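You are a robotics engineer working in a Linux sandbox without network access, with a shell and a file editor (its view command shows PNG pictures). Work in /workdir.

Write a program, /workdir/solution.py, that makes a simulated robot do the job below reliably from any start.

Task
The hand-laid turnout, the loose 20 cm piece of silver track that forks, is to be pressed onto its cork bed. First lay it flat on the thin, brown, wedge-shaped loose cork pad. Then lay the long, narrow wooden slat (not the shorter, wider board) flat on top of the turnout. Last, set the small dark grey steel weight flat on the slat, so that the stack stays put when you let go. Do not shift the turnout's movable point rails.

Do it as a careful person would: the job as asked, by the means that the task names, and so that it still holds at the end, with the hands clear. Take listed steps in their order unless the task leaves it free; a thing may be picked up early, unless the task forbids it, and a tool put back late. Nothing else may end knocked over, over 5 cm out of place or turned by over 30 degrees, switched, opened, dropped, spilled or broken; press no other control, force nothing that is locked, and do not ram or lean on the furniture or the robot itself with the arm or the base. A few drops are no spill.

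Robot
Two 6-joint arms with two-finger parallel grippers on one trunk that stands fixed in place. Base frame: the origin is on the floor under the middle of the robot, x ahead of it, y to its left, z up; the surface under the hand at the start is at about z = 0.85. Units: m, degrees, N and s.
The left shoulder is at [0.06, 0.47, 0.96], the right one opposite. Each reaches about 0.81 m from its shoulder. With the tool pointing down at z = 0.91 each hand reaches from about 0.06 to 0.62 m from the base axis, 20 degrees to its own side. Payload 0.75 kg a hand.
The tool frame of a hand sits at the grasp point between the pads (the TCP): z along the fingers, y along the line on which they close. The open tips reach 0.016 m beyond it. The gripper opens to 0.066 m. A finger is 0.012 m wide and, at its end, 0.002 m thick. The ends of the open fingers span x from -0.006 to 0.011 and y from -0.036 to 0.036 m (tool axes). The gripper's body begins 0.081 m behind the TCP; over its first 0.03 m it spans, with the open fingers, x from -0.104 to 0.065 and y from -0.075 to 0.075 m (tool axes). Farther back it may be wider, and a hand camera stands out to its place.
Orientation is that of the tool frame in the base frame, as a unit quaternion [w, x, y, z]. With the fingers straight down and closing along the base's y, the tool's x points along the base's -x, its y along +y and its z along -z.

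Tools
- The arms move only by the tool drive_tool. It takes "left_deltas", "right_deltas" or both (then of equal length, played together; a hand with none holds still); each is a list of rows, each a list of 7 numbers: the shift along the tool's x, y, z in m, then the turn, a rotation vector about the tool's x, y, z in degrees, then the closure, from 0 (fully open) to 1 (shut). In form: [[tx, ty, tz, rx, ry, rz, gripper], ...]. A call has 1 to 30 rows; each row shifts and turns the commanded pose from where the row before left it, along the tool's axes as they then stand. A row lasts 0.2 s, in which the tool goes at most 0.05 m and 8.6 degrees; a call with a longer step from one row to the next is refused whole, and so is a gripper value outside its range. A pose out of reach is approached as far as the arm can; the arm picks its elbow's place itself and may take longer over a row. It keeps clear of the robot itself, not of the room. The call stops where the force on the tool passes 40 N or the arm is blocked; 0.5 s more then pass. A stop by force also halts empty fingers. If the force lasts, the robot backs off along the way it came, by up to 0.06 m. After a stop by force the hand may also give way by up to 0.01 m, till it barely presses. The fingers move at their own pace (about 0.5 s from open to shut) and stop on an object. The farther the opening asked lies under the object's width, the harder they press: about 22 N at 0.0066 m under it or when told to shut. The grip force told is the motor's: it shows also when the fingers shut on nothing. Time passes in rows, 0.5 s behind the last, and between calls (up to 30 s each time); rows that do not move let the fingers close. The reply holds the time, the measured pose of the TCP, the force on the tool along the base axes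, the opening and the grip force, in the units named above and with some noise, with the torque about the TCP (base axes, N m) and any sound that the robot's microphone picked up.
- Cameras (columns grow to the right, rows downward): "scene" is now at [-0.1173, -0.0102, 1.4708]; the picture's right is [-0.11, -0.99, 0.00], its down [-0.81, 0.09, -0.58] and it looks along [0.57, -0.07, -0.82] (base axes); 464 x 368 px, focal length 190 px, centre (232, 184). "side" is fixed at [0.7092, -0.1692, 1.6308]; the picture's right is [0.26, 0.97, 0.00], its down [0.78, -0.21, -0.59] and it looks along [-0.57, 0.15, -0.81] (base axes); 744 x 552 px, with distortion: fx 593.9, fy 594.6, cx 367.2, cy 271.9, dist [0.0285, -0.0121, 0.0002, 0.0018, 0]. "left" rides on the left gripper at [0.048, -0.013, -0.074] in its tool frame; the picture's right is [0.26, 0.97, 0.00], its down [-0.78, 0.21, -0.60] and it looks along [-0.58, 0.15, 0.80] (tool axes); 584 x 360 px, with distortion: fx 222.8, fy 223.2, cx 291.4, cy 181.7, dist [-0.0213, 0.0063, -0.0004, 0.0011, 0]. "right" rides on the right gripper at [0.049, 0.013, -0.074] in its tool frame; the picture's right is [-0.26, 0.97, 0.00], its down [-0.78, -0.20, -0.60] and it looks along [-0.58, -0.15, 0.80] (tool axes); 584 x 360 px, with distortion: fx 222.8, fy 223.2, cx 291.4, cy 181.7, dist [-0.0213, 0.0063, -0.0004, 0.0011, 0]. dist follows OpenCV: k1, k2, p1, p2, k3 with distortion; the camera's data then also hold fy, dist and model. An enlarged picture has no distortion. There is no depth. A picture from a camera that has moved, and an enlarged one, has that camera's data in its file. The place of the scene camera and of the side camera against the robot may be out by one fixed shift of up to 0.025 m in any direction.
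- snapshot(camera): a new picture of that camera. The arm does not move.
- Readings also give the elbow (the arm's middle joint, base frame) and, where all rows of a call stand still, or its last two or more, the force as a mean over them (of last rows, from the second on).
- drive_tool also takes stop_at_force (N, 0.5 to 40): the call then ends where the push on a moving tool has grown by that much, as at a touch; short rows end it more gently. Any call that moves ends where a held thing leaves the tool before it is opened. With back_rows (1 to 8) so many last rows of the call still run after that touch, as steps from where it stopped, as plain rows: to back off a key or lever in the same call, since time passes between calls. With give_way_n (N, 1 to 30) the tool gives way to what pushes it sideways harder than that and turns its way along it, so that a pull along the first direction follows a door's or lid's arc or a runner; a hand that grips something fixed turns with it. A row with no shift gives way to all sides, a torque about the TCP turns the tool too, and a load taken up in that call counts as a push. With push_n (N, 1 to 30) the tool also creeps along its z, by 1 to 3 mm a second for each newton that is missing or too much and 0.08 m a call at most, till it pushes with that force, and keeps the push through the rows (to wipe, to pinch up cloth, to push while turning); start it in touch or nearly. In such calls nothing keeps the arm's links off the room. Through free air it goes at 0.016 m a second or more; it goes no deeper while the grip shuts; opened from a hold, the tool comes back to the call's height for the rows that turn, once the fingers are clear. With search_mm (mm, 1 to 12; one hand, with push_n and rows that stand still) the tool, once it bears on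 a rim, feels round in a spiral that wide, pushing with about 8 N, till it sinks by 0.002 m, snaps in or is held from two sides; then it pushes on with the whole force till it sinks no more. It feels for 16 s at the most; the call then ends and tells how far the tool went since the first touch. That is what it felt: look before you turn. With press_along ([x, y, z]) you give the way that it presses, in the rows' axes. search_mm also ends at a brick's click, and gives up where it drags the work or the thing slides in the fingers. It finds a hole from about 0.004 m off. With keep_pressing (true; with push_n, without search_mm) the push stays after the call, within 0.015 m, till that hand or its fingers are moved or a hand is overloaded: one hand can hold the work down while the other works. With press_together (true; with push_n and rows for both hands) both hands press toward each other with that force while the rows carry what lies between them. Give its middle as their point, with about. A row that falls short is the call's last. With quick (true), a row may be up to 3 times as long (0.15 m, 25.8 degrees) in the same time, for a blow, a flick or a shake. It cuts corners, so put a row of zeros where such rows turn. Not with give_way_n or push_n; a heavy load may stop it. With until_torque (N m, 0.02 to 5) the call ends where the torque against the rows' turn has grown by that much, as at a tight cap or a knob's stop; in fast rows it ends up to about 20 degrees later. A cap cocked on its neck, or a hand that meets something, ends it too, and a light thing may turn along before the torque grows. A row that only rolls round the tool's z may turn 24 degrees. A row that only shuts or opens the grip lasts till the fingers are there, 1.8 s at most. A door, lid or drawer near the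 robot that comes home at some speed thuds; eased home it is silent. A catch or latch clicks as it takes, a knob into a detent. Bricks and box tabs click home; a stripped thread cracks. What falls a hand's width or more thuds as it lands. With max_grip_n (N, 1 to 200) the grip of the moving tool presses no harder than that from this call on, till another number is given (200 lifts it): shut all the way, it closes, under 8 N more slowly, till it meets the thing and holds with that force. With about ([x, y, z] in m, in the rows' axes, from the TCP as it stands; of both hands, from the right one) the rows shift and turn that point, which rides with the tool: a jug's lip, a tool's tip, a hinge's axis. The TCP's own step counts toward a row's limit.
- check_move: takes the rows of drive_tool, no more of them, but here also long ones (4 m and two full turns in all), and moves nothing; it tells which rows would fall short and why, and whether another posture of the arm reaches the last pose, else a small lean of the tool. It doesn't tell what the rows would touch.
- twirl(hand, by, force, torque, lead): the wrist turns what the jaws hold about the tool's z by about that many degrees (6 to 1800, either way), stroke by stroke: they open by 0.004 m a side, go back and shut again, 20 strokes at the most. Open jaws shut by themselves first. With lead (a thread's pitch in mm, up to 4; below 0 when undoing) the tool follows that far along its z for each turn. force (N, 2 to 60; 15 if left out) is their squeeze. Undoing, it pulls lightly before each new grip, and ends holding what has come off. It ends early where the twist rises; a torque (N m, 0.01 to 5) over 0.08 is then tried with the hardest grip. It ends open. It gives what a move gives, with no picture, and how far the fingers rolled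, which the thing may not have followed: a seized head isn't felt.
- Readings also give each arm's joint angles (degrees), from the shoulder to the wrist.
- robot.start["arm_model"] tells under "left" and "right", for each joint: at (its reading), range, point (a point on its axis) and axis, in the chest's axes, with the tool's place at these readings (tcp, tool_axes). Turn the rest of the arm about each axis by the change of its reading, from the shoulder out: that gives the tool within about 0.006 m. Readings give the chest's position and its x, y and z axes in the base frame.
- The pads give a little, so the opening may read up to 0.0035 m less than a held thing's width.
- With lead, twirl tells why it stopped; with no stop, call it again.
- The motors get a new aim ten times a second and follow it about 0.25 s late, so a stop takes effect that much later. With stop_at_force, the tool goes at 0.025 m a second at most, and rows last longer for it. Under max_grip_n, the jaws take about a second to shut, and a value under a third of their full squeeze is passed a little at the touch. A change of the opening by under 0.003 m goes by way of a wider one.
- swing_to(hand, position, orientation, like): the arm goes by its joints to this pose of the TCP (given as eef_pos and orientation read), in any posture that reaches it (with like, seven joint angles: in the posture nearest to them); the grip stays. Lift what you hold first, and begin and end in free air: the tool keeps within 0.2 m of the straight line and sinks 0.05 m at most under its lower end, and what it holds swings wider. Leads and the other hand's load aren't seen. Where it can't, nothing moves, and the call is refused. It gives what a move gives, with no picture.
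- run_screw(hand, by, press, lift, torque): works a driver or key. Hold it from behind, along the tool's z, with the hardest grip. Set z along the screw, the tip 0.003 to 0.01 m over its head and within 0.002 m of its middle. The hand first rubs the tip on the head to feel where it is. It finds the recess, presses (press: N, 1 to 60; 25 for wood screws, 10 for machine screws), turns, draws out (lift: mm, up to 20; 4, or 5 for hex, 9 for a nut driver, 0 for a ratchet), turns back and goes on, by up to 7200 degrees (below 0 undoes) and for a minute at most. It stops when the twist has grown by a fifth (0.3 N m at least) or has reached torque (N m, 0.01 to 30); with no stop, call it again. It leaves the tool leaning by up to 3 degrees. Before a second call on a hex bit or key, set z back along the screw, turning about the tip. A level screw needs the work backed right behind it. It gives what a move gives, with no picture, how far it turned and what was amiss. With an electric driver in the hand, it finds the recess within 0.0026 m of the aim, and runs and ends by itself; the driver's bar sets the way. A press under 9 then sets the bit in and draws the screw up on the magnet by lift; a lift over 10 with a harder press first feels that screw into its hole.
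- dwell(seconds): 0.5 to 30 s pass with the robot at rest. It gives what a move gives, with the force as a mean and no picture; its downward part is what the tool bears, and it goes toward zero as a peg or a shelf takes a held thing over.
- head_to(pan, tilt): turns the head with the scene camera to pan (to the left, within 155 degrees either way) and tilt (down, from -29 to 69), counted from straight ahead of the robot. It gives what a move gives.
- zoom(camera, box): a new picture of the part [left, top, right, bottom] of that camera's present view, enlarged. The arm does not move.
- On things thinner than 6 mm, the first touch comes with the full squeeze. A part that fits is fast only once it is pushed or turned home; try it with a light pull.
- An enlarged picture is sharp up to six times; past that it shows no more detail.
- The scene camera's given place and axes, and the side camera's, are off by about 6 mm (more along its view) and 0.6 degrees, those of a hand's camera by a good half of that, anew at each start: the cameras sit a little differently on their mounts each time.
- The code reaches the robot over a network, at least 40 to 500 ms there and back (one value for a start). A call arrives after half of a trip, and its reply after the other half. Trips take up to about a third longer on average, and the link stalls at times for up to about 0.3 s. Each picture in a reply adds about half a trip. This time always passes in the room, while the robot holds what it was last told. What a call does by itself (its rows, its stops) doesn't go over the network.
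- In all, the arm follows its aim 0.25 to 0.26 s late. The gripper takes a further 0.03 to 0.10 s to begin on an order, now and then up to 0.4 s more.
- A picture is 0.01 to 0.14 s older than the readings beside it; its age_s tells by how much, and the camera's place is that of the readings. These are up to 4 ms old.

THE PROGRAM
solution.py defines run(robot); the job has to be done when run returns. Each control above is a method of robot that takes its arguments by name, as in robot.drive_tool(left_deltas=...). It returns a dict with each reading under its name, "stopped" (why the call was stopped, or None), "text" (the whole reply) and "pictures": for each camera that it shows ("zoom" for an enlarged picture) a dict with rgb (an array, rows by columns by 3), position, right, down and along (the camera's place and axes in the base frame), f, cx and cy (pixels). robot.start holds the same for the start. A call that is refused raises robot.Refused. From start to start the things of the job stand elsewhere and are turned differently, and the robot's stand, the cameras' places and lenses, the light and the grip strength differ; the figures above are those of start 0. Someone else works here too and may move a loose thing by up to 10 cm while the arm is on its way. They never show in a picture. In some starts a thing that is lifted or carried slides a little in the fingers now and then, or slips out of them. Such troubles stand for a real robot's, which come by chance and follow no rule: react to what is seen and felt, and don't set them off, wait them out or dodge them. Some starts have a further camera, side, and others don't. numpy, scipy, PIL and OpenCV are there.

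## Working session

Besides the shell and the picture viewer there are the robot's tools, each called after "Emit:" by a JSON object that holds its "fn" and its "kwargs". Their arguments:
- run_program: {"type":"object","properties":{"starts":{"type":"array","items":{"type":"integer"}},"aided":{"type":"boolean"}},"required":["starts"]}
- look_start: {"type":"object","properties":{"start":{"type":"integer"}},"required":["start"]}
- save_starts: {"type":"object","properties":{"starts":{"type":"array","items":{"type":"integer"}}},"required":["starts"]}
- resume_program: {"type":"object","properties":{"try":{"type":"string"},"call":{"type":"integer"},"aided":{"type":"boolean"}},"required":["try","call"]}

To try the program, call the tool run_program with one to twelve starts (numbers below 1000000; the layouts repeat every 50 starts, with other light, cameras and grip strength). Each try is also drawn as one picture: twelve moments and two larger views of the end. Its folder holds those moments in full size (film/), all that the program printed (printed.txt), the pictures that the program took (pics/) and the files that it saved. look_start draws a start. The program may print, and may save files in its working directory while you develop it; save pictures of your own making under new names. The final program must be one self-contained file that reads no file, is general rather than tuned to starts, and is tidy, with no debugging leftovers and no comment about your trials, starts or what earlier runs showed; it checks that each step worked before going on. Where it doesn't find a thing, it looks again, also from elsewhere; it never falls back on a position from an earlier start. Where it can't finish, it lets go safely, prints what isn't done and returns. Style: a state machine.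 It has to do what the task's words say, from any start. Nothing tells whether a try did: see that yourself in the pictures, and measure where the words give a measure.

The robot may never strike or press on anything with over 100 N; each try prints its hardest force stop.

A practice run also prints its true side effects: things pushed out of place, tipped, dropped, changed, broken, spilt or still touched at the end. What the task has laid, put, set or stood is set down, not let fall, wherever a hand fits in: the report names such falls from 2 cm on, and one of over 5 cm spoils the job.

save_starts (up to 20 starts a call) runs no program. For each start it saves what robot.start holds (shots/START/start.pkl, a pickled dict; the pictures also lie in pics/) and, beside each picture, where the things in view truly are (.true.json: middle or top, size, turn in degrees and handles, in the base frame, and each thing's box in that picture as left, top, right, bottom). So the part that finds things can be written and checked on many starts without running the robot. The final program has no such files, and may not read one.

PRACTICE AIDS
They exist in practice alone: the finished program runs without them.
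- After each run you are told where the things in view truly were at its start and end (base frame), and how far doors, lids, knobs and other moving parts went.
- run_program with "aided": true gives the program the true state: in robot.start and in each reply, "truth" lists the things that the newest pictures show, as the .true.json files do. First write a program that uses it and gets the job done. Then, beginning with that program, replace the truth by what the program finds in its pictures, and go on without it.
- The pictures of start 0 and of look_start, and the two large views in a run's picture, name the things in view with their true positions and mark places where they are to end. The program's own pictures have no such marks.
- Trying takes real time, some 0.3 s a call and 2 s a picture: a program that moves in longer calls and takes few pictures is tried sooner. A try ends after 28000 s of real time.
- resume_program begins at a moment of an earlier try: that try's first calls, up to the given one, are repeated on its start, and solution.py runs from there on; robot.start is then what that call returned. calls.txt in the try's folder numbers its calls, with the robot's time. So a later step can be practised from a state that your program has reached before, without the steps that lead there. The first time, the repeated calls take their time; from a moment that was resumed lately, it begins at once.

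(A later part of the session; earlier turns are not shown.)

Emit:
{"fn": "run_program", "kwargs": {"starts": [51,54,56,57,60,62,65,67,70,74,77,102], "aided": true}}

```text
start 51: the program ran to its end; ended at 442 s after 243 calls; force stops 0; side effects: none; picture: runs/018_start51/film.png
truly, at the start (base frame, m): hand-laid turnout middle [0.359, -0.01, 0.851], turned -90.0 degrees; cork turnout pad middle [0.454, -0.094, 0.851], turned 156.0 degrees; wooden slat middle [0.422, 0.186, 0.852], turned -27.0 degrees; steel gluing weight middle [0.441, 0.077, 0.86], turned 9.0 degrees; throw bar middle [0.273, 0.001, 0.851], slid to 0.0 (shut 0.0, open 0.002); point blades middle [0.326, -0.002, 0.852], turned to 0.0 degrees (shut 0.0, open 1.0); sanding block middle [0.535, 0.325, 0.865], turned -86.0 degrees; glue spreader middle [0.61, 0.13, 0.852], turned -90.0 degrees; track cleaning block middle [0.615, 0.33, 0.859], turned -82.0 degrees; scrap of sandpaper middle [0.62, 0.076, 0.852]; spool of solder middle [0.598, 0.43, 0.866], turned -90.0 degrees; basswood tie board middle [0.522, -0.33, 0.851], turned -90.0 degrees; pencil middle [0.515, 0.55, 0.854], turned -87.0 degrees; needle file middle [0.629, -0.039, 0.851], turned -55.0 degrees; nippers handle middle [0.724, 0.17, 0.857], turned to -0.0 degrees (shut 0.0, open 56.0)
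truly, at the end (base frame, m): hand-laid turnout middle [0.457, -0.084, 0.854], turned 70.0 degrees; cork turnout pad middle [0.454, -0.094, 0.851], turned 156.0 degrees; wooden slat middle [0.458, -0.091, 0.858], turned 157.0 degrees; steel gluing weight middle [0.455, -0.09, 0.87], turned -23.0 degrees; tie stain jar lid middle [0.39, -0.56, 0.895], turned -90.0 degrees; art brush middle [0.39, -0.485, 0.855], turned -2.0 degrees; tie stain jar middle [0.39, -0.56, 0.874], turned -90.0 degrees; teaspoon middle [0.29, -0.6, 0.857], turned -85.0 degrees; basswood tie board middle [0.522, -0.33, 0.851], turned -90.0 degrees; sanding block middle [0.535, 0.325, 0.865], turned -86.0 degrees; tumbler middle [0.49, -0.6, 0.896], turned -90.0 degrees; paper cup middle [0.39, -0.69, 0.906], turned -90.0 degrees; pencil middle [0.515, 0.55, 0.854], turned -87.0 degrees; spool of solder middle [0.598, 0.43, 0.866], turned -90.0 degrees; point blades middle [0.486, -0.103, 0.855], turned to 0.0 degrees (shut 0.0, open 1.0); track cleaning block middle [0.615, 0.33, 0.859], turned -82.0 degrees
truly, parts that move: throw bar slides from 0 (shut) to 2 (open) mm: 0 at the start, 0 to 0 on the way, 0 at the end; point blades turns from 0 (shut) to 1 (open) degrees: 0 at the start, 0 to 0 on the way, 0 at the end; nippers handle turns from 0 (shut) to 56 (open) degrees: -0 at the start, -0 to -0 on the way, -0 at the end
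approach: the turnout is not where it was
transport: right arm: stopped in row 10 (right hand): the held thing left the tool; the commanded pose is now the measured one
Done: turnout on the cork pad, slat on the turnout, weight on the slat.

start 54: the program ran to its end; ended at 483 s after 287 calls; force stops 4, the hardest at 40 N; side effects: none; picture: runs/018_start54/film.png
truly, at the start (base frame, m): hand-laid turnout middle [0.409, 0.04, 0.851], turned -90.0 degrees; cork turnout pad middle [0.336, -0.061, 0.851], turned 45.0 degrees; wooden slat middle [0.458, 0.274, 0.852], turned 98.0 degrees; steel gluing weight middle [0.438, 0.107, 0.86], turned 42.0 degrees; point blades middle [0.376, 0.048, 0.852], turned to 0.0 degrees (shut 0.0, open 1.0); throw bar middle [0.323, 0.051, 0.851], slid to 0.0 (shut 0.0, open 0.002); basswood tie board middle [0.572, -0.28, 0.851], turned -90.0 degrees; needle file middle [0.679, 0.011, 0.851], turned -55.0 degrees; scrap of sandpaper middle [0.67, 0.126, 0.852]; art brush middle [0.44, -0.435, 0.855], turned -2.0 degrees; sanding block middle [0.585, 0.375, 0.865], turned -86.0 degrees; glue spreader middle [0.66, 0.18, 0.852], turned -90.0 degrees
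truly, at the end (base frame, m): hand-laid turnout middle [0.347, -0.066, 0.854], turned -38.0 degrees; cork turnout pad middle [0.337, -0.063, 0.851], turned 46.0 degrees; wooden slat middle [0.338, -0.063, 0.858], turned 49.0 degrees; steel gluing weight middle [0.338, -0.064, 0.87], turned 48.0 degrees; tie stain jar lid middle [0.44, -0.51, 0.895], turned -90.0 degrees; art brush middle [0.44, -0.435, 0.855], turned -2.0 degrees; tie stain jar middle [0.44, -0.51, 0.874], turned -90.0 degrees; teaspoon middle [0.34, -0.55, 0.857], turned -85.0 degrees; throw bar middle [0.286, -0.127, 0.854], slid to 0.0 (shut 0.0, open 0.002); point blades middle [0.321, -0.088, 0.855], turned to 0.0 degrees (shut 0.0, open 1.0); paper cup middle [0.44, -0.64, 0.906], turned -90.0 degrees; tumbler middle [0.54, -0.55, 0.896], turned -90.0 degrees; sanding block middle [0.585, 0.375, 0.865], turned -86.0 degrees; basswood tie board middle [0.572, -0.28, 0.851], turned -90.0 degrees
truly, parts that move: point blades turns from 0 (shut) to 1 (open) degrees: 0 at the start, 0 to 0 on the way, 0 at the end; throw bar slides from 0 (shut) to 2 (open) mm: 0 at the start, 0 to 0 on the way, 0 at the end; nippers handle turns from 0 (shut) to 56 (open) degrees: -0 at the start, -0 to -0 on the way, -0 at the end
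approach: the turnout is not where it was
transport: left arm: stopped in row 7 (left hand): the force on the tool passed its limit at 40 N (the readings are from after the stop); the commanded pose is now the measured one
transport: left arm: stopped in row 6 (left hand): the force on the tool passed its limit at 40 N (the readings are from after the stop); the commanded pose is now the measured one
transport: left arm: stopped in row 7 (left hand): the force on the tool passed its limit at 40 N (the readings are from after the stop); the commanded pose is now the measured one
transport: left arm: stopped in row 6 (left hand): the force on the tool passed its limit at 40 N (the readings are from after the stop); the commanded pose is now the measured one
transport: left arm: stopped in row 14 (left hand): the held thing left the tool; the commanded pose is now the measured one
transport: left arm: stopped in row 11 (left hand): the held thing left the tool; the commanded pose is now the measured one
Done: turnout on the cork pad, slat on the turnout, weight on the slat.

start 56: the program ran to its end; ended at 354 s after 215 calls; force stops 0; side effects: none; picture: runs/018_start56/film.png
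truly, at the start (base frame, m): hand-laid turnout middle [0.359, -0.01, 0.851], turned -90.0 degrees; cork turnout pad middle [0.359, -0.203, 0.851], turned 94.0 degrees; wooden slat middle [0.447, 0.192, 0.852], turned -7.0 degrees; steel gluing weight middle [0.327, 0.084, 0.86], turned -121.0 degrees; point blades middle [0.326, -0.002, 0.852], turned to 0.0 degrees (shut 0.0, open 1.0); throw bar middle [0.273, 0.002, 0.851], slid to 0.0 (shut 0.0, open 0.002); sanding block middle [0.535, 0.325, 0.865], turned -86.0 degrees; tie stub middle [0.585, 0.124, 0.851], turned -40.0 degrees; glue spreader middle [0.61, 0.13, 0.852], turned -90.0 degrees; basswood tie board middle [0.522, -0.33, 0.851], turned -90.0 degrees; track cleaning block middle [0.615, 0.33, 0.859], turned -82.0 degrees; needle file middle [0.629, -0.038, 0.851], turned -55.0 degrees; scrap of sandpaper middle [0.62, 0.076, 0.852]; spool of solder middle [0.598, 0.43, 0.866], turned -90.0 degrees; nippers handle middle [0.724, 0.17, 0.857], turned to -0.0 degrees (shut 0.0, open 56.0); art brush middle [0.39, -0.485, 0.855], turned -2.0 degrees
truly, at the end (base frame, m): hand-laid turnout middle [0.368, -0.2, 0.854], turned 11.0 degrees; cork turnout pad middle [0.358, -0.203, 0.851], turned 94.0 degrees; wooden slat middle [0.36, -0.201, 0.858], turned -82.0 degrees; steel gluing weight middle [0.357, -0.2, 0.87], turned -84.0 degrees; throw bar middle [0.372, -0.286, 0.854], slid to 0.0 (shut 0.0, open 0.002); point blades middle [0.366, -0.234, 0.855], turned to 0.0 degrees (shut 0.0, open 1.0); tie stain jar lid middle [0.39, -0.56, 0.895], turned -90.0 degrees; art brush middle [0.39, -0.485, 0.855], turned -2.0 degrees; tie stain jar middle [0.39, -0.56, 0.874], turned -90.0 degrees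; teaspoon middle [0.29, -0.6, 0.857], turned -85.0 degrees; basswood tie board middle [0.522, -0.33, 0.851], turned -90.0 degrees; sanding block middle [0.535, 0.325, 0.865], turned -86.0 degrees; tumbler middle [0.49, -0.6, 0.896], turned -90.0 degrees; pencil middle [0.515, 0.55, 0.854], turned -87.0 degrees; paper cup middle [0.39, -0.69, 0.906], turned -90.0 degrees; spool of solder middle [0.598, 0.43, 0.866], turned -90.0 degrees
truly, parts that move: point blades turns from 0 (shut) to 1 (open) degrees: 0 at the start, 0 to 0 on the way, 0 at the end; throw bar slides from 0 (shut) to 2 (open) mm: 0 at the start, 0 to 0 on the way, 0 at the end; nippers handle turns from 0 (shut) to 56 (open) degrees: -0 at the start, -0 to -0 on the way, -0 at the end
grasp: right arm: stopped in row 6 (right hand): the held thing left the tool; the commanded pose is now the measured one
Done: turnout on the cork pad, slat on the turnout, weight on the slat.

start 57: the program ran to its end; ended at 298 s after 180 calls; force stops 0; side effects: none; picture: runs/018_start57/film.png
truly, at the start (base frame, m): hand-laid turnout middle [0.359, -0.01, 0.851], turned -90.0 degrees; cork turnout pad middle [0.315, -0.157, 0.851], turned -140.0 degrees; wooden slat middle [0.398, 0.222, 0.852], turned 5.0 degrees; steel gluing weight middle [0.493, 0.05, 0.86], turned -14.0 degrees; point blades middle [0.326, -0.002, 0.852], turned to 0.0 degrees (shut 0.0, open 1.0); throw bar middle [0.273, 0.001, 0.851], slid to 0.0 (shut 0.0, open 0.002); basswood tie board middle [0.522, -0.33, 0.851], turned -90.0 degrees; needle file middle [0.629, -0.039, 0.851], turned -55.0 degrees; sanding block middle [0.535, 0.325, 0.865], turned -86.0 degrees; scrap of sandpaper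 middle [0.62, 0.076, 0.852]; glue spreader middle [0.61, 0.13, 0.852], turned -90.0 degrees; art brush middle [0.39, -0.485, 0.855], turned -2.0 degrees; track cleaning block middle [0.615, 0.33, 0.859], turned -82.0 degrees; white styrene chip middle [0.712, -0.003, 0.851], turned -90.0 degrees; black plastic chip middle [0.727, -0.048, 0.851], turned -90.0 degrees; yellow foam shim middle [0.721, 0.009, 0.851], turned -90.0 degrees
truly, at the end (base frame, m): hand-laid turnout middle [0.304, -0.153, 0.854], turned 137.0 degrees; cork turnout pad middle [0.315, -0.157, 0.851], turned -140.0 degrees; wooden slat middle [0.312, -0.155, 0.858], turned -136.0 degrees; steel gluing weight middle [0.311, -0.156, 0.87], turned -135.0 degrees; tie stain jar lid middle [0.39, -0.56, 0.895], turned -90.0 degrees; art brush middle [0.39, -0.485, 0.855], turned -2.0 degrees; tie stain jar middle [0.39, -0.56, 0.874], turned -90.0 degrees; point blades middle [0.332, -0.134, 0.855], turned to 0.0 degrees (shut 0.0, open 1.0); teaspoon middle [0.29, -0.6, 0.857], turned -85.0 degrees; basswood tie board middle [0.522, -0.33, 0.851], turned -90.0 degrees; sanding block middle [0.535, 0.325, 0.865], turned -86.0 degrees; tumbler middle [0.49, -0.6, 0.896], turned -90.0 degrees; pencil middle [0.515, 0.55, 0.854], turned -87.0 degrees; paper cup middle [0.39, -0.69, 0.906], turned -90.0 degrees; spool of solder middle [0.598, 0.43, 0.866], turned -90.0 degrees; track cleaning block middle [0.615, 0.33, 0.859], turned -82.0 degrees
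truly, parts that move: point blades turns from 0 (shut) to 1 (open) degrees: 0 at the start, 0 to 0 on the way, 0 at the end; throw bar slides from 0 (shut) to 2 (open) mm: 0 at the start, 0 to 0 on the way, 0 at the end; nippers handle turns from 0 (shut) to 56 (open) degrees: -0 at the start, -0 to -0 on the way, -0 at the end
approach: the slat is not where it was
Done: turnout on the cork pad, slat on the turnout, weight on the slat.

start 60: the program ran to its end; ended at 315 s after 201 calls; force stops 0; side effects: none; picture: runs/018_start60/film.png
truly, at the start (base frame, m): hand-laid turnout middle [0.359, 0.04, 0.851], turned -90.0 degrees; cork turnout pad middle [0.455, -0.035, 0.851], turned -16.0 degrees; wooden slat middle [0.435, 0.172, 0.852], turned 4.0 degrees; steel gluing weight middle [0.36, 0.259, 0.86], turned 65.0 degrees; point blades middle [0.326, 0.048, 0.852], turned to 0.0 degrees (shut 0.0, open 1.0); throw bar middle [0.273, 0.051, 0.851], slid to 0.0 (shut 0.0, open 0.002); sanding block middle [0.535, 0.375, 0.865], turned -86.0 degrees; glue spreader middle [0.61, 0.18, 0.852], turned -90.0 degrees; track cleaning block middle [0.615, 0.38, 0.859], turned -82.0 degrees; dried glue flake middle [0.626, -0.016, 0.85], turned -90.0 degrees; needle file middle [0.629, 0.011, 0.851], turned -55.0 degrees; basswood tie board middle [0.522, -0.28, 0.851], turned -90.0 degrees; scrap of sandpaper middle [0.62, 0.126, 0.852]; spool of solder middle [0.598, 0.48, 0.866], turned -90.0 degrees; nippers handle middle [0.724, 0.22, 0.857], turned to -0.0 degrees (shut 0.0, open 56.0); pencil middle [0.515, 0.6, 0.854], turned -87.0 degrees
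truly, at the end (base frame, m): hand-laid turnout middle [0.456, -0.045, 0.854], turned -99.0 degrees; cork turnout pad middle [0.456, -0.034, 0.851], turned -16.0 degrees; wooden slat middle [0.454, -0.04, 0.858], turned -12.0 degrees; steel gluing weight middle [0.456, -0.04, 0.87], turned -12.0 degrees; tie stain jar lid middle [0.39, -0.51, 0.895], turned -90.0 degrees; art brush middle [0.39, -0.435, 0.855], turned -2.0 degrees; tie stain jar middle [0.39, -0.51, 0.874], turned -90.0 degrees; teaspoon middle [0.29, -0.55, 0.857], turned -85.0 degrees; sanding block middle [0.535, 0.375, 0.865], turned -86.0 degrees; paper cup middle [0.39, -0.64, 0.906], turned -90.0 degrees; tumbler middle [0.49, -0.55, 0.896], turned -90.0 degrees; basswood tie board middle [0.522, -0.28, 0.851], turned -90.0 degrees; sponge middle [0.59, -0.48, 0.866]; pencil middle [0.515, 0.6, 0.854], turned -87.0 degrees; track cleaning block middle [0.615, 0.38, 0.859], turned -82.0 degrees; spool of solder middle [0.598, 0.48, 0.866], turned -90.0 degrees
truly, parts that move: point blades turns from 0 (shut) to 1 (open) degrees: 0 at the start, 0 to 0 on the way, 0 at the end; throw bar slides from 0 (shut) to 2 (open) mm: 0 at the start, 0 to 0 on the way, 0 at the end; nippers handle turns from 0 (shut) to 56 (open) degrees: -0 at the start, -0 to -0 on the way, -0 at the end
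Done: turnout on the cork pad, slat on the turnout, weight on the slat.

start 62: the program ran to its end; ended at 268 s after 170 calls; force stops 0; side effects: none; picture: runs/018_start62/film.png
truly, at the start (base frame, m): hand-laid turnout middle [0.309, -0.06, 0.851], turned -90.0 degrees; cork turnout pad middle [0.248, -0.216, 0.851], turned 82.0 degrees; wooden slat middle [0.398, 0.151, 0.852], turned -171.0 degrees; steel gluing weight middle [0.357, 0.083, 0.86], turned -30.0 degrees; point blades middle [0.276, -0.052, 0.852], turned to 0.0 degrees (shut 0.0, open 1.0); sanding block middle [0.485, 0.275, 0.865], turned -86.0 degrees; tie stub middle [0.535, 0.074, 0.851], turned -40.0 degrees; glue spreader middle [0.56, 0.08, 0.852], turned -90.0 degrees; scrap of sandpaper middle [0.57, 0.026, 0.852]; track cleaning block middle [0.565, 0.28, 0.859], turned -82.0 degrees; dried glue flake middle [0.576, -0.116, 0.85], turned -90.0 degrees; basswood tie board middle [0.472, -0.38, 0.851], turned -90.0 degrees; needle file middle [0.579, -0.088, 0.851], turned -55.0 degrees; spool of solder middle [0.548, 0.38, 0.866], turned -90.0 degrees; nippers handle middle [0.674, 0.12, 0.857], turned to -0.0 degrees (shut 0.0, open 56.0); yellow foam shim middle [0.671, -0.041, 0.851], turned -90.0 degrees
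truly, at the end (base frame, m): hand-laid turnout middle [0.259, -0.215, 0.854], turned -1.0 degrees; cork turnout pad middle [0.248, -0.216, 0.851], turned 82.0 degrees; wooden slat middle [0.249, -0.217, 0.858], turned 85.0 degrees; steel gluing weight middle [0.25, -0.217, 0.87], turned -95.0 degrees; point blades middle [0.25, -0.248, 0.855], turned to 0.0 degrees (shut 0.0, open 1.0); art brush middle [0.34, -0.535, 0.855], turned -2.0 degrees; tie stain jar lid middle [0.34, -0.61, 0.895], turned -90.0 degrees; basswood tie board middle [0.472, -0.38, 0.851], turned -90.0 degrees; tie stain jar middle [0.34, -0.61, 0.874], turned -90.0 degrees; sanding block middle [0.485, 0.275, 0.865], turned -86.0 degrees; pencil middle [0.465, 0.5, 0.854], turned -87.0 degrees; spool of solder middle [0.548, 0.38, 0.866], turned -90.0 degrees; teaspoon middle [0.24, -0.65, 0.857], turned -85.0 degrees; tumbler middle [0.44, -0.65, 0.896], turned -90.0 degrees; track cleaning block middle [0.565, 0.28, 0.859], turned -82.0 degrees; sponge middle [0.54, -0.58, 0.866]
truly, parts that move: point blades turns from 0 (shut) to 1 (open) degrees: 0 at the start, 0 to 0 on the way, 0 at the end; nippers handle turns from 0 (shut) to 56 (open) degrees: -0 at the start, -0 to -0 on the way, -0 at the end; throw bar slides from 0 (shut) to 2 (open) mm: 0 at the start, 0 to 0 on the way, 0 at the end
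Done: turnout on the cork pad, slat on the turnout, weight on the slat.

start 65: the program ran to its end; ended at 334 s after 166 calls; force stops 0; side effects: none; picture: runs/018_start65/film.png
truly, at the start (base frame, m): hand-laid turnout middle [0.359, -0.06, 0.851], turned -90.0 degrees; cork turnout pad middle [0.288, -0.166, 0.851], turned -90.0 degrees; wooden slat middle [0.432, 0.059, 0.852], turned 65.0 degrees; steel gluing weight middle [0.303, 0.076, 0.86], turned 154.0 degrees; point blades middle [0.326, -0.052, 0.852], turned to 0.0 degrees (shut 0.0, open 1.0); throw bar middle [0.273, -0.048, 0.851], slid to 0.0 (shut 0.0, open 0.002); sanding block middle [0.535, 0.275, 0.865], turned -86.0 degrees; basswood tie board middle [0.522, -0.38, 0.851], turned -90.0 degrees; glue spreader middle [0.61, 0.08, 0.852], turned -90.0 degrees; scrap of sandpaper middle [0.62, 0.026, 0.852]; track cleaning block middle [0.615, 0.28, 0.859], turned -82.0 degrees; needle file middle [0.629, -0.088, 0.851], turned -55.0 degrees; art brush middle [0.39, -0.535, 0.855], turned -2.0 degrees; spool of solder middle [0.598, 0.38, 0.866], turned -90.0 degrees; tie stain jar lid middle [0.39, -0.61, 0.895], turned -90.0 degrees; nippers handle middle [0.724, 0.12, 0.857], turned to -0.0 degrees (shut 0.0, open 56.0)
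truly, at the end (base frame, m): hand-laid turnout middle [0.276, -0.17, 0.854], turned -173.0 degrees; cork turnout pad middle [0.288, -0.166, 0.851], turned -90.0 degrees; wooden slat middle [0.283, -0.166, 0.858], turned 93.0 degrees; steel gluing weight middle [0.283, -0.165, 0.87], turned 94.0 degrees; art brush middle [0.39, -0.535, 0.855], turned -2.0 degrees; tie stain jar lid middle [0.39, -0.61, 0.895], turned -90.0 degrees; point blades middle [0.28, -0.136, 0.855], turned to 0.0 degrees (shut 0.0, open 1.0); tie stain jar middle [0.39, -0.61, 0.874], turned -90.0 degrees; basswood tie board middle [0.522, -0.38, 0.851], turned -90.0 degrees; sanding block middle [0.535, 0.275, 0.865], turned -86.0 degrees; throw bar middle [0.277, -0.084, 0.854], slid to 0.0 (shut 0.0, open 0.002); pencil middle [0.515, 0.5, 0.854], turned -87.0 degrees; teaspoon middle [0.29, -0.65, 0.857], turned -85.0 degrees; spool of solder middle [0.598, 0.38, 0.866], turned -90.0 degrees; tumbler middle [0.49, -0.65, 0.896], turned -90.0 degrees; paper cup middle [0.39, -0.74, 0.906], turned -90.0 degrees
truly, parts that move: point blades turns from 0 (shut) to 1 (open) degrees: 0 at the start, 0 to 0 on the way, 0 at the end; throw bar slides from 0 (shut) to 2 (open) mm: 0 at the start, 0 to 0 on the way, 0 at the end; nippers handle turns from 0 (shut) to 56 (open) degrees: -0 at the start, -0 to -0 on the way, -0 at the end
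Done: turnout on the cork pad, slat on the turnout, weight on the slat.

start 67: the program ran to its end; ended at 244 s after 137 calls; force stops 0; side effects: none; picture: runs/018_start67/film.png
truly, at the start (base frame, m): hand-laid turnout middle [0.359, -0.06, 0.851], turned -90.0 degrees; cork turnout pad middle [0.466, -0.208, 0.851], turned -73.0 degrees; wooden slat middle [0.401, 0.143, 0.852], turned -116.0 degrees; steel gluing weight middle [0.391, -0.013, 0.86], turned -5.0 degrees; point blades middle [0.326, -0.052, 0.852], turned to 0.0 degrees (shut 0.0, open 1.0); throw bar middle [0.273, -0.048, 0.851], slid to 0.0 (shut 0.0, open 0.002); basswood tie board middle [0.522, -0.38, 0.851], turned -90.0 degrees; needle file middle [0.629, -0.088, 0.851], turned -55.0 degrees; sanding block middle [0.535, 0.275, 0.865], turned -86.0 degrees; scrap of sandpaper middle [0.62, 0.026, 0.852]; glue spreader middle [0.61, 0.08, 0.852], turned -90.0 degrees; art brush middle [0.39, -0.535, 0.855], turned -2.0 degrees; track cleaning block middle [0.615, 0.28, 0.859], turned -82.0 degrees; white styrene chip middle [0.712, -0.053, 0.851], turned -90.0 degrees
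truly, at the end (base frame, m): hand-laid turnout middle [0.457, -0.215, 0.854], turned -157.0 degrees; cork turnout pad middle [0.467, -0.207, 0.851], turned -73.0 degrees; wooden slat middle [0.46, -0.21, 0.858], turned -70.0 degrees; steel gluing weight middle [0.46, -0.211, 0.87], turned -70.0 degrees; art brush middle [0.39, -0.535, 0.855], turned -2.0 degrees; tie stain jar lid middle [0.39, -0.61, 0.895], turned -90.0 degrees; tie stain jar middle [0.39, -0.61, 0.874], turned -90.0 degrees; basswood tie board middle [0.522, -0.38, 0.851], turned -90.0 degrees; point blades middle [0.452, -0.182, 0.855], turned to 0.0 degrees (shut 0.0, open 1.0); sanding block middle [0.535, 0.275, 0.865], turned -86.0 degrees; throw bar middle [0.434, -0.132, 0.854], slid to 0.0 (shut 0.0, open 0.002); pencil middle [0.515, 0.5, 0.854], turned -87.0 degrees; teaspoon middle [0.29, -0.65, 0.857], turned -85.0 degrees; spool of solder middle [0.598, 0.38, 0.866], turned -90.0 degrees; tumbler middle [0.49, -0.65, 0.896], turned -90.0 degrees; paper cup middle [0.39, -0.74, 0.906], turned -90.0 degrees
truly, parts that move: point blades turns from 0 (shut) to 1 (open) degrees: 0 at the start, 0 to 0 on the way, 0 at the end; throw bar slides from 0 (shut) to 2 (open) mm: 0 at the start, 0 to 0 on the way, 0 at the end; nippers handle turns from 0 (shut) to 56 (open) degrees: -0 at the start, -0 to -0 on the way, -0 at the end
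Done: turnout on the cork pad, slat on the turnout, weight on the slat.

start 70: the program ran to its end; ended at 299 s after 171 calls; force stops 0; side effects: none; picture: runs/018_start70/film.png
truly, at the start (base frame, m): hand-laid turnout middle [0.359, -0.01, 0.851], turned -90.0 degrees; cork turnout pad middle [0.436, -0.187, 0.851], turned -50.0 degrees; wooden slat middle [0.499, 0.039, 0.852], turned 96.0 degrees; steel gluing weight middle [0.42, 0.088, 0.86], turned -108.0 degrees; throw bar middle [0.273, 0.001, 0.851], slid to 0.0 (shut 0.0, open 0.002); point blades middle [0.326, -0.002, 0.852], turned to 0.0 degrees (shut 0.0, open 1.0); basswood tie board middle [0.522, -0.33, 0.851], turned -90.0 degrees; art brush middle [0.39, -0.485, 0.855], turned -2.0 degrees; needle file middle [0.629, -0.039, 0.851], turned -55.0 degrees; tie stain jar lid middle [0.39, -0.56, 0.895], turned -90.0 degrees; tie stain jar middle [0.39, -0.56, 0.874], turned -90.0 degrees; sanding block middle [0.535, 0.325, 0.865], turned -86.0 degrees; glue spreader middle [0.61, 0.13, 0.852], turned -90.0 degrees; scrap of sandpaper middle [0.62, 0.076, 0.852]; sponge middle [0.59, -0.53, 0.866]; black plastic chip middle [0.727, -0.048, 0.851], turned -90.0 degrees
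truly, at the end (base frame, m): hand-laid turnout middle [0.427, -0.196, 0.854], turned -134.0 degrees; cork turnout pad middle [0.436, -0.187, 0.851], turned -50.0 degrees; wooden slat middle [0.429, -0.189, 0.858], turned 133.0 degrees; steel gluing weight middle [0.43, -0.191, 0.87], turned 133.0 degrees; tie stain jar lid middle [0.39, -0.56, 0.895], turned -90.0 degrees; art brush middle [0.39, -0.485, 0.855], turned -2.0 degrees; tie stain jar middle [0.39, -0.56, 0.874], turned -90.0 degrees; point blades middle [0.409, -0.167, 0.855], turned to 0.0 degrees (shut 0.0, open 1.0); teaspoon middle [0.29, -0.6, 0.857], turned -85.0 degrees; basswood tie board middle [0.522, -0.33, 0.851], turned -90.0 degrees; throw bar middle [0.373, -0.128, 0.854], slid to 0.0 (shut 0.0, open 0.002); sanding block middle [0.535, 0.325, 0.865], turned -86.0 degrees; tumbler middle [0.49, -0.6, 0.896], turned -90.0 degrees; paper cup middle [0.39, -0.69, 0.906], turned -90.0 degrees; pencil middle [0.515, 0.55, 0.854], turned -87.0 degrees; spool of solder middle [0.598, 0.43, 0.866], turned -90.0 degrees
truly, parts that move: throw bar slides from 0 (shut) to 2 (open) mm: 0 at the start, 0 to 0 on the way, 0 at the end; point blades turns from 0 (shut) to 1 (open) degrees: 0 at the start, 0 to 0 on the way, 0 at the end; nippers handle turns from 0 (shut) to 56 (open) degrees: -0 at the start, -0 to -0 on the way, -0 at the end
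approach: the turnout is not where it was
Done: turnout on the cork pad, slat on the turnout, weight on the slat.

start 74: the program ran to its end; ended at 287 s after 175 calls; force stops 0; side effects: none; picture: runs/018_start74/film.png
truly, at the start (base frame, m): hand-laid turnout middle [0.409, -0.01, 0.851], turned -90.0 degrees; cork turnout pad middle [0.454, -0.171, 0.851], turned -161.0 degrees; wooden slat middle [0.562, 0.112, 0.852], turned 108.0 degrees; steel gluing weight middle [0.468, 0.203, 0.86], turned 68.0 degrees; throw bar middle [0.323, 0.001, 0.851], slid to 0.0 (shut 0.0, open 0.002); point blades middle [0.376, -0.002, 0.852], turned to 0.0 degrees (shut 0.0, open 1.0); basswood tie board middle [0.572, -0.33, 0.851], turned -90.0 degrees; dried glue flake middle [0.676, -0.066, 0.85], turned -90.0 degrees; art brush middle [0.44, -0.485, 0.855], turned -2.0 degrees; needle file middle [0.679, -0.039, 0.851], turned -55.0 degrees; tie stub middle [0.635, 0.124, 0.851], turned -40.0 degrees; sanding block middle [0.585, 0.325, 0.865], turned -86.0 degrees
truly, at the end (base frame, m): hand-laid turnout middle [0.447, -0.162, 0.854], turned 116.0 degrees; cork turnout pad middle [0.454, -0.172, 0.851], turned -161.0 degrees; wooden slat middle [0.453, -0.165, 0.858], turned 23.0 degrees; steel gluing weight middle [0.453, -0.165, 0.87], turned 23.0 degrees; tie stain jar lid middle [0.44, -0.56, 0.895], turned -90.0 degrees; art brush middle [0.44, -0.485, 0.855], turned -2.0 degrees; tie stain jar middle [0.44, -0.56, 0.874], turned -90.0 degrees; teaspoon middle [0.34, -0.6, 0.857], turned -85.0 degrees; point blades middle [0.48, -0.154, 0.855], turned to 0.1 degrees (shut 0.0, open 1.0); basswood tie board middle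 [0.572, -0.33, 0.851], turned -90.0 degrees; sanding block middle [0.585, 0.325, 0.865], turned -86.0 degrees; paper cup middle [0.44, -0.69, 0.906], turned -90.0 degrees; tumbler middle [0.54, -0.6, 0.896], turned -90.0 degrees; pencil middle [0.565, 0.55, 0.854], turned -87.0 degrees
truly, parts that move: throw bar slides from 0 (shut) to 2 (open) mm: 0 at the start, 0 to 0.1 on the way, 0.1 at the end; point blades turns from 0 (shut) to 1 (open) degrees: 0 at the start, 0 to 0.1 on the way, 0.1 at the end; nippers handle turns from 0 (shut) to 56 (open) degrees: -0 at the start, -0 to -0 on the way, -0 at the end
Done: turnout on the cork pad, slat on the turnout, weight on the slat.

start 77: the program ran to its end; ended at 316 s after 174 calls; force stops 0; side effects: none; picture: runs/018_start77/film.png
truly, at the start (base frame, m): hand-laid turnout middle [0.409, -0.06, 0.851], turned -90.0 degrees; cork turnout pad middle [0.323, -0.267, 0.851], turned 81.0 degrees; wooden slat middle [0.462, 0.09, 0.852], turned 140.0 degrees; steel gluing weight middle [0.313, 0.125, 0.86], turned 97.0 degrees; throw bar middle [0.323, -0.049, 0.851], slid to 0.0 (shut 0.0, open 0.002); point blades middle [0.376, -0.052, 0.852], turned to 0.0 degrees (shut 0.0, open 1.0); sanding block middle [0.585, 0.275, 0.865], turned -86.0 degrees; basswood tie board middle [0.572, -0.38, 0.851], turned -90.0 degrees; glue spreader middle [0.66, 0.08, 0.852], turned -90.0 degrees
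truly, at the end (base frame, m): hand-laid turnout middle [0.335, -0.263, 0.854], turned -3.0 degrees; cork turnout pad middle [0.323, -0.267, 0.851], turned 81.0 degrees; wooden slat middle [0.325, -0.262, 0.858], turned 84.0 degrees; steel gluing weight middle [0.325, -0.261, 0.87], turned 84.0 degrees; throw bar middle [0.32, -0.348, 0.854], slid to 0.0 (shut 0.0, open 0.002); point blades middle [0.325, -0.295, 0.855], turned to 0.0 degrees (shut 0.0, open 1.0); art brush middle [0.44, -0.535, 0.855], turned -2.0 degrees; tie stain jar lid middle [0.44, -0.61, 0.895], turned -90.0 degrees; tie stain jar middle [0.44, -0.61, 0.874], turned -90.0 degrees; basswood tie board middle [0.572, -0.38, 0.851], turned -90.0 degrees; teaspoon middle [0.34, -0.65, 0.857], turned -85.0 degrees; sanding block middle [0.585, 0.275, 0.865], turned -86.0 degrees; pencil middle [0.565, 0.5, 0.854], turned -87.0 degrees
truly, parts that move: throw bar slides from 0 (shut) to 2 (open) mm: 0 at the start, 0 to 0 on the way, 0 at the end; point blades turns from 0 (shut) to 1 (open) degrees: 0 at the start, 0 to 0 on the way, 0 at the end; nippers handle turns from 0 (shut) to 56 (open) degrees: -0 at the start, -0 to -0 on the way, -0 at the end
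Done: turnout on the cork pad, slat on the turnout, weight on the slat.

start 102: the program ran to its end; ended at 396 s after 193 calls; force stops 0; side effects: none; picture: runs/018_start102/film.png
truly, at the start (base frame, m): hand-laid turnout middle [0.359, -0.06, 0.851], turned -90.0 degrees; cork turnout pad middle [0.307, -0.247, 0.851], turned -102.0 degrees; wooden slat middle [0.454, 0.108, 0.852], turned -75.0 degrees; steel gluing weight middle [0.369, 0.104, 0.86], turned 73.0 degrees; point blades middle [0.326, -0.052, 0.852], turned to 0.0 degrees (shut 0.0, open 1.0); throw bar middle [0.273, -0.048, 0.851], slid to 0.0 (shut 0.0, open 0.002); basswood tie board middle [0.522, -0.38, 0.851], turned -90.0 degrees; dried glue flake middle [0.626, -0.116, 0.85], turned -90.0 degrees; needle file middle [0.629, -0.088, 0.851], turned -55.0 degrees; art brush middle [0.39, -0.535, 0.855], turned -2.0 degrees; sanding block middle [0.535, 0.275, 0.865], turned -86.0 degrees; scrap of sandpaper middle [0.62, 0.026, 0.852]; glue spreader middle [0.61, 0.08, 0.852], turned -90.0 degrees; black plastic chip middle [0.727, -0.098, 0.851], turned -90.0 degrees; tie stain jar lid middle [0.39, -0.61, 0.895], turned -90.0 degrees; tie stain jar middle [0.39, -0.61, 0.874], turned -90.0 degrees
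truly, at the end (base frame, m): hand-laid turnout middle [0.295, -0.254, 0.854], turned 175.0 degrees; cork turnout pad middle [0.307, -0.247, 0.851], turned -102.0 degrees; wooden slat middle [0.3, -0.254, 0.858], turned -98.0 degrees; steel gluing weight middle [0.3, -0.255, 0.87], turned 82.0 degrees; point blades middle [0.306, -0.222, 0.855], turned to 0.0 degrees (shut 0.0, open 1.0); throw bar middle [0.314, -0.17, 0.854], slid to 0.0001 (shut 0.0, open 0.002); art brush middle [0.39, -0.535, 0.855], turned -2.0 degrees; tie stain jar lid middle [0.39, -0.61, 0.895], turned -90.0 degrees; tie stain jar middle [0.39, -0.61, 0.874], turned -90.0 degrees; basswood tie board middle [0.522, -0.38, 0.851], turned -90.0 degrees; sanding block middle [0.535, 0.275, 0.865], turned -86.0 degrees; pencil middle [0.515, 0.5, 0.854], turned -87.0 degrees; teaspoon middle [0.29, -0.65, 0.857], turned -85.0 degrees; spool of solder middle [0.598, 0.38, 0.866], turned -90.0 degrees; tumbler middle [0.49, -0.65, 0.896], turned -90.0 degrees; paper cup middle [0.39, -0.74, 0.906], turned -90.0 degrees
truly, parts that move: point blades turns from 0 (shut) to 1 (open) degrees: 0 at the start, 0 to 0 on the way, 0 at the end; throw bar slides from 0 (shut) to 2 (open) mm: 0 at the start, 0 to 0.1 on the way, 0.1 at the end; nippers handle turns from 0 (shut) to 56 (open) degrees: -0 at the start, -0 to -0 on the way, -0 at the end
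grasp: the weight has slipped out
Done: turnout on the cork pad, slat on the turnout, weight on the slat.
```

```bash
cd /workdir; cp -r src src_v7; python3 sm.py 018 | cut -c1-260; python3 t49.py 018; grep -v "down \|look \|settle\|rub \|pinch\|squeeze\|find" runs/018_start54/trace.txt | cut -c1-150 | sed -n 1,140p
```

```text
018_start51 calls 244 carries 8 T(1 0.6 -3 z854) S(-4 -1.2 0 z858) W(3 0.3 0 z870) padmove 0 blades 0.0/0.0 | 12 the turnout is not where it was; 176 right arm: stopped in row 10 (right hand): the held thing le | regfail 0 
018_start54 calls 288 carries 10 T(4 1.5 -1 z854) S(-4 1.5 0 z858) W(-1 -0.7 -1 z870) padmove 2 blades 0.0/0.0 | 12 the turnout is not where it was; 33 left arm: stopped in row 7 (left hand): the force on the too; 34 left arm: stopped in row 6 (left hand): the
018_start56 calls 216 carries 7 T(2 0.7 0 z854) S(0 0.8 0 z858) W(-1 -2.8 -2 z870) padmove 1 blades 0.0/0.0 | 89 right arm: stopped in row 6 (right hand): the held thing lef | regfail 0 
018_start57 calls 181 carries 6 T(5 0.5 0 z854) S(-4 -0.3 0 z858) W(1 0.0 1 z870) padmove 0 blades 0.0/0.0 | 48 the slat is not where it was | regfail 0 
018_start60 calls 202 carries 6 T(2 0.3 0 z854) S(-3 -2.8 0 z858) W(2 0.4 0 z870) padmove 1 blades 0.0/0.0 |  | regfail 0 
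018_start62 calls 171 carries 5 T(2 0.2 0 z854) S(-3 2.6 -1 z858) W(0 -1.0 0 z870) padmove 0 blades 0.0/0.0 |  | regfail 0 
018_start65 calls 167 carries 5 T(3 -1.2 0 z854) S(-3 0.0 -1 z858) W(1 -0.1 1 z870) padmove 0 blades 0.0/0.0 |  | regfail 0 
018_start67 calls 138 carries 4 T(4 -1.1 -1 z854) S(-4 -2.7 0 z858) W(1 -0.3 0 z870) padmove 1 blades 0.0/0.0 |  | regfail 0 
018_start70 calls 172 carries 6 T(0 -1.7 -1 z854) S(-4 -1.0 0 z858) W(-2 0.6 0 z870) padmove 0 blades 0.0/0.0 | 12 the turnout is not where it was | regfail 0 
018_start74 calls 176 carries 5 T(2 -0.9 0 z854) S(-4 -2.1 0 z858) W(0 0.0 0 z870) padmove 1 blades 0.1/0.1 |  | regfail 0 
018_start77 calls 175 carries 5 T(5 -0.5 -1 z854) S(0 2.8 0 z858) W(1 0.1 0 z870) padmove 0 blades 0.0/0.0 |  | regfail 0 
018_start102 calls 194 carries 6 T(9 0.2 0 z854) S(-1 -2.3 0 z858) W(1 0.1 0 z870) padmove 0 blades 0.0/0.0 | 156 the weight has slipped out | regfail 0 
018_start102 | s p0 bias -0.9 tilt 1 contact -0.4 end -0.4/-0.3 lat +0.0 | w p8 bias -3.3 tilt 1 contact -0.8 end -0.8/-0.5 lat +0.0
018_start51 | s p0 bias -2.8 tilt 1 contact 0.4 end 0.4/0.2 lat +0.0 | w p0 bias -2.2 tilt 1 contact -0.2 end -0.2/-0.2 lat +0.0
018_start54 | s p16 bias -2.9 tilt 1 contact 0.5 end 0.5/-0.4 lat +0.0 | w p8 bias -2.5 tilt 1 contact 0.4 end 0.4/2.3 lat +0.0
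018_start56 | s p0 bias -2.4 tilt 0 contact 0.1 end 0.1/0.7 lat +0.0 | w p16 bias -3.5 tilt 1 contact 0.6 end 0.6/0.3 lat +0.0
018_start57 | s p0 bias -1.2 tilt 0 contact -1.1 end -1.1/-0.9 lat +0.0 | w p0 bias -2.3 tilt 0 contact -0.3 end -0.3/1.7 lat +0.0
018_start60 | s p16 bias -2.6 tilt 1 contact 0.1 end 0.1/-0.1 lat +0.0 | w p16 bias -1.7 tilt 0 contact -0.3 end -0.3/2.2 lat +0.0
018_start62 | s p0 bias -3.3 tilt 0 contact 0.2 end 0.2/0.3 lat +0.0 | w p0 bias -2.1 tilt 0 contact -0.1 end -0.1/-0.5 lat +0.0
018_start65 | s p0 bias -3.2 tilt 1 contact -0.9 end -0.9/0.1 lat +0.0 | w p0 bias -2.8 tilt 0 contact 0.6 end 0.6/0.7 lat +0.0
018_start67 | s p0 bias 0.8 tilt 1 contact 0.2 end 0.2/0.8 lat +0.0 | w p8 bias -1.8 tilt 0 contact -0.0 end -0.0/-0.0 lat +0.0
018_start70 | s p0 bias -3.8 tilt 0 contact 0.2 end 0.2/0.6 lat +0.0 | w p0 bias -3.1 tilt 1 contact -0.4 end -0.4/-0.1 lat +0.0
018_start74 | s p0 bias -4.2 tilt 1 contact -0.3 end -0.3/-0.9 lat +0.0 | w p0 bias -2.7 tilt 1 contact 0.6 end 0.6/1.0 lat +0.0
018_start77 | s p0 bias -2.9 tilt 0 contact -0.3 end -0.3/1.0 lat +0.0 | w p0 bias -2.1 tilt 0 contact 0.6 end 0.6/-0.8 lat +0.0
  0   0.0 prepare
  6   4.8 calibrated [True, True] [ 0.57 -0.19  0.  ] 1.0212
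  6   4.8 survey
  8   4.8 decide
  8   4.8 PLAN turnout left offset -0.037 flip 180 pitch 0 spot [0.34 0.06 0.85] 75 cost 22.1
  8   4.8 approach
 10  30.8    confirm turnout [1.2  0.07 0.  ] score 0.86 share 0.54
 12  34.0    confirm turnout [-6.98 -4.58  1.23] score 0.09 share 0.57
 12  34.0 TROUBLE the turnout is not where it was
 12  34.0 recover
 12  34.0 let_go
 15  40.7 survey
 17  40.7 decide
 17  40.7 PLAN turnout left offset -0.037 flip 0 pitch 0 spot [0.34 0.06 0.85] 75 cost 40.4
 17  40.7 approach
 19  47.6    confirm turnout [0.15 0.38 0.04] score 0.84 share 0.71
 21  51.0    confirm turnout [ 0.45  0.07 -0.17] score 0.86 share 1.00
 21  51.0 grasp
 30  63.7    grasped [0.43 1.   0.04] [ 0.11 -0.23  0.19]
 32  65.6 transport
 32  65.6    way 0.11 direct 0.44 (30+0j) 1.0
 32  65.6    travel [44, 44, 44]
 33  68.3 TROUBLE left arm: stopped in row 7 (left hand): the force on the tool passed its limit at 40 N (the readings are from after the stop); the c
 33  68.3 recover
 33  68.3 transport
 33  68.3    way 0.00 direct 0.00 0j 0.5
 33  68.3    travel [27, 27, 28]
 34  70.5 TROUBLE left arm: stopped in row 6 (left hand): the force on the tool passed its limit at 40 N (the readings are from after the stop); the c
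 34  70.5 recover
 34  70.5 set_down
 50  96.5    landed [ 0.37 -0.7   2.02] [-1.78 -1.5   0.2 ]
 50  96.5 let_go
 53 102.8 survey
 55 102.8 decide
 55 102.8 PLAN turnout left offset -0.047 flip 0 pitch 0 spot [0.34 0.06 0.85] 75 cost 83.4
 55 102.8 approach
 57 110.5    confirm turnout [0.52 0.45 0.08] score 0.83 share 0.53
 59 114.5    confirm turnout [ 0.07 -0.    0.  ] score 0.87 share 1.00
 61 118.0 grasp
 74 137.6    grasped [0.88 0.8  0.2 ] [-0.01 -0.28  0.23]
 76 139.4 transport
 76 139.4    way 0.10 direct 0.40 (30+0j) 1.0
 76 139.4    travel [44, 44, 44]
 77 142.3 TROUBLE left arm: stopped in row 7 (left hand): the force on the tool passed its limit at 40 N (the readings are from after the stop); the c
 77 142.3 recover
 77 142.3 transport
 77 142.3    way 0.01 direct 0.01 0j 0.5
 77 142.3    travel [27, 27, 28]
 78 144.2 TROUBLE left arm: stopped in row 6 (left hand): the force on the tool passed its limit at 40 N (the readings are from after the stop); the c
 78 144.2 recover
 78 144.2 set_down
 92 165.5    landed [-0.91  0.46  0.45] [-0.44 -0.6  -0.11]
 92 165.5 let_go
 95 172.1 survey
 97 172.1 decide
 97 172.1 PLAN turnout right offset -0.037 flip 0 pitch 24 spot [ 0.48 -0.08  0.85] 0 cost 93.1
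 97 172.1 approach
 99 180.3    confirm turnout [-0.3   0.   -0.04] score 0.89 share 0.70
101 183.6    confirm turnout [ 0.37  0.23 -0.13] score 0.87 share 1.00
102 185.4 grasp
110 196.0    grasped [0.62 1.36 1.34] [-0.05 -0.32  0.02]
112 197.9 transport
112 197.9    way 0.11 direct 0.11 0j 0.5
112 197.9    travel [27, 27, 27]
116 204.1 set_down
120 209.2    landed [-0.01 -0.31  0.38] [-0.04 -0.2  -0.01]
120 209.2 let_go
123 214.3 survey
125 214.3 decide
125 214.3 PLAN turnout right offset -0.037 flip 0 pitch 0 seat [ 0.33 -0.07  0.85] 49 cost 1.9
125 214.3 approach
127 222.7    confirm turnout [ 0.52 -0.15  0.  ] score 0.83 share 1.00
129 226.4    confirm turnout [ 0.08  0.08 -0.08] score 0.87 share 1.00
130 228.8 grasp
138 239.1    grasped [ 1.03 -2.16  0.61] [ 0.08  0.25 -0.42]
140 240.9 transport
140 240.9    way 0.56 direct 0.65 (60+0j) 0.25
140 240.9    way 0.13 direct 0.13 0j 0.5
140 240.9    way 0.13 direct 0.13 0j 0.5
140 240.9    travel [24, 24, 24]
142 244.6    confirm cork pad [-0.45 -0.83  0.29] score 0.90 share 0.26
142 244.6    way 0.06 direct 0.06 0j 0.5
142 244.6    travel [27, 27, 27]
146 251.4 set_down
151 257.0    landed [ 0.71  0.1  -0.04] [ 0.11 -0.16 -0.27]
151 257.0 let_go
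154 262.2 survey
156 262.2 decide
156 262.2 PLAN slat left offset 0.0 flip 180 pitch 0 spot [0.34 0.06 0.85] 75 cost 14.5
156 262.2 approach
158 274.7    confirm slat [-0.3   0.9   0.31] score 0.89 share 0.77
160 278.0    confirm slat [-0.53  0.82  0.26] score 0.86 share 0.76
161 280.1 grasp
168 290.1    grasped [-1.09 -0.44 -0.22] [ 0.17 -0.1  -0.47]
170 291.9 transport
170 291.9    way 0.24 direct 0.24 0j 0.5
170 291.9    travel [44, 44, 44]
171 296.2 TROUBLE left arm: stopped in row 14 (left hand): the held thing left the tool; the commanded pose is now the measured one
171 296.2 recover
171 296.2 let_go
174 301.3 survey
176 301.3 decide
176 301.3 PLAN slat left offset 0.0 flip 0 pitch 0 spot [0.34 0.06 0.85] 75 cost 15.3
176 301.3 approach
178 314.2    confirm slat [0.07 0.6  0.31] score 0.85 share 0.76
180 318.0    confirm slat [0.07 0.68 0.2 ] score 0.85 share 0.74
181 319.9 grasp
189 329.2    grasped [-0.53  0.18  0.01] [-0.13  0.24 -0.08]
191 331.1 transport
191 331.1    way 0.15 direct 0.15 0j 0.5
191 331.1    travel [45, 45, 44]
192 335.7 TROUBLE left arm: stopped in row 11 (left hand): the held thing left the tool; the commanded pose is now the measured one
192 335.7 recover
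192 335.7 let_go
195 341.8 survey
197 341.8 decide
197 341.8 PLAN slat right offset 0.0 flip 0 pitch 16 seat [ 0.33 -0.07  0.86] 49 cost 5.7
197 341.8 approach
199 349.9    confirm slat [-0.6   0.22  0.56] score 0.89 share 0.67
201 353.5    confirm slat [-0.97 -0.3   0.36] score 0.89 share 0.76
202 355.6 grasp
212 368.0    grasped [0.57 1.16 0.18] [ 0.13 -0.12  0.19]
214 369.9 transport
214 369.9    way 0.34 direct 0.98 -60j 0.5
214 369.9    way 0.19 direct 0.19 0j 0.5
214 369.9    way 0.19 direct 0.19 0j 0.5
214 369.9    travel [30, 30, 30]
216 374.5    confirm turnout [-3.07 -1.43  1.02] score 0.89 share 0.32
216 374.5    way 0.06 direct 0.06 0j 0.5
216 374.5    travel [30, 30, 30]
220 381.4 set_down
224 385.9    landed [-0.71  0.14  3.52] [0.02 0.08 0.13]
224 385.9 let_go
227 390.8 survey
229 390.8 decide
229 390.8 PLAN weight left offset 0.0 flip 180 pitch 0 spot [0.34 0.03 0.85] 60 cost 10.5
229 390.8 approach
231 401.3    confirm weight [ 1.5  -0.53  0.  ] score 0.92 share 1.00
233 404.4    confirm weight [ 1.5  -0.52  0.  ] score 0.90 share 1.00
234 406.6 grasp
```

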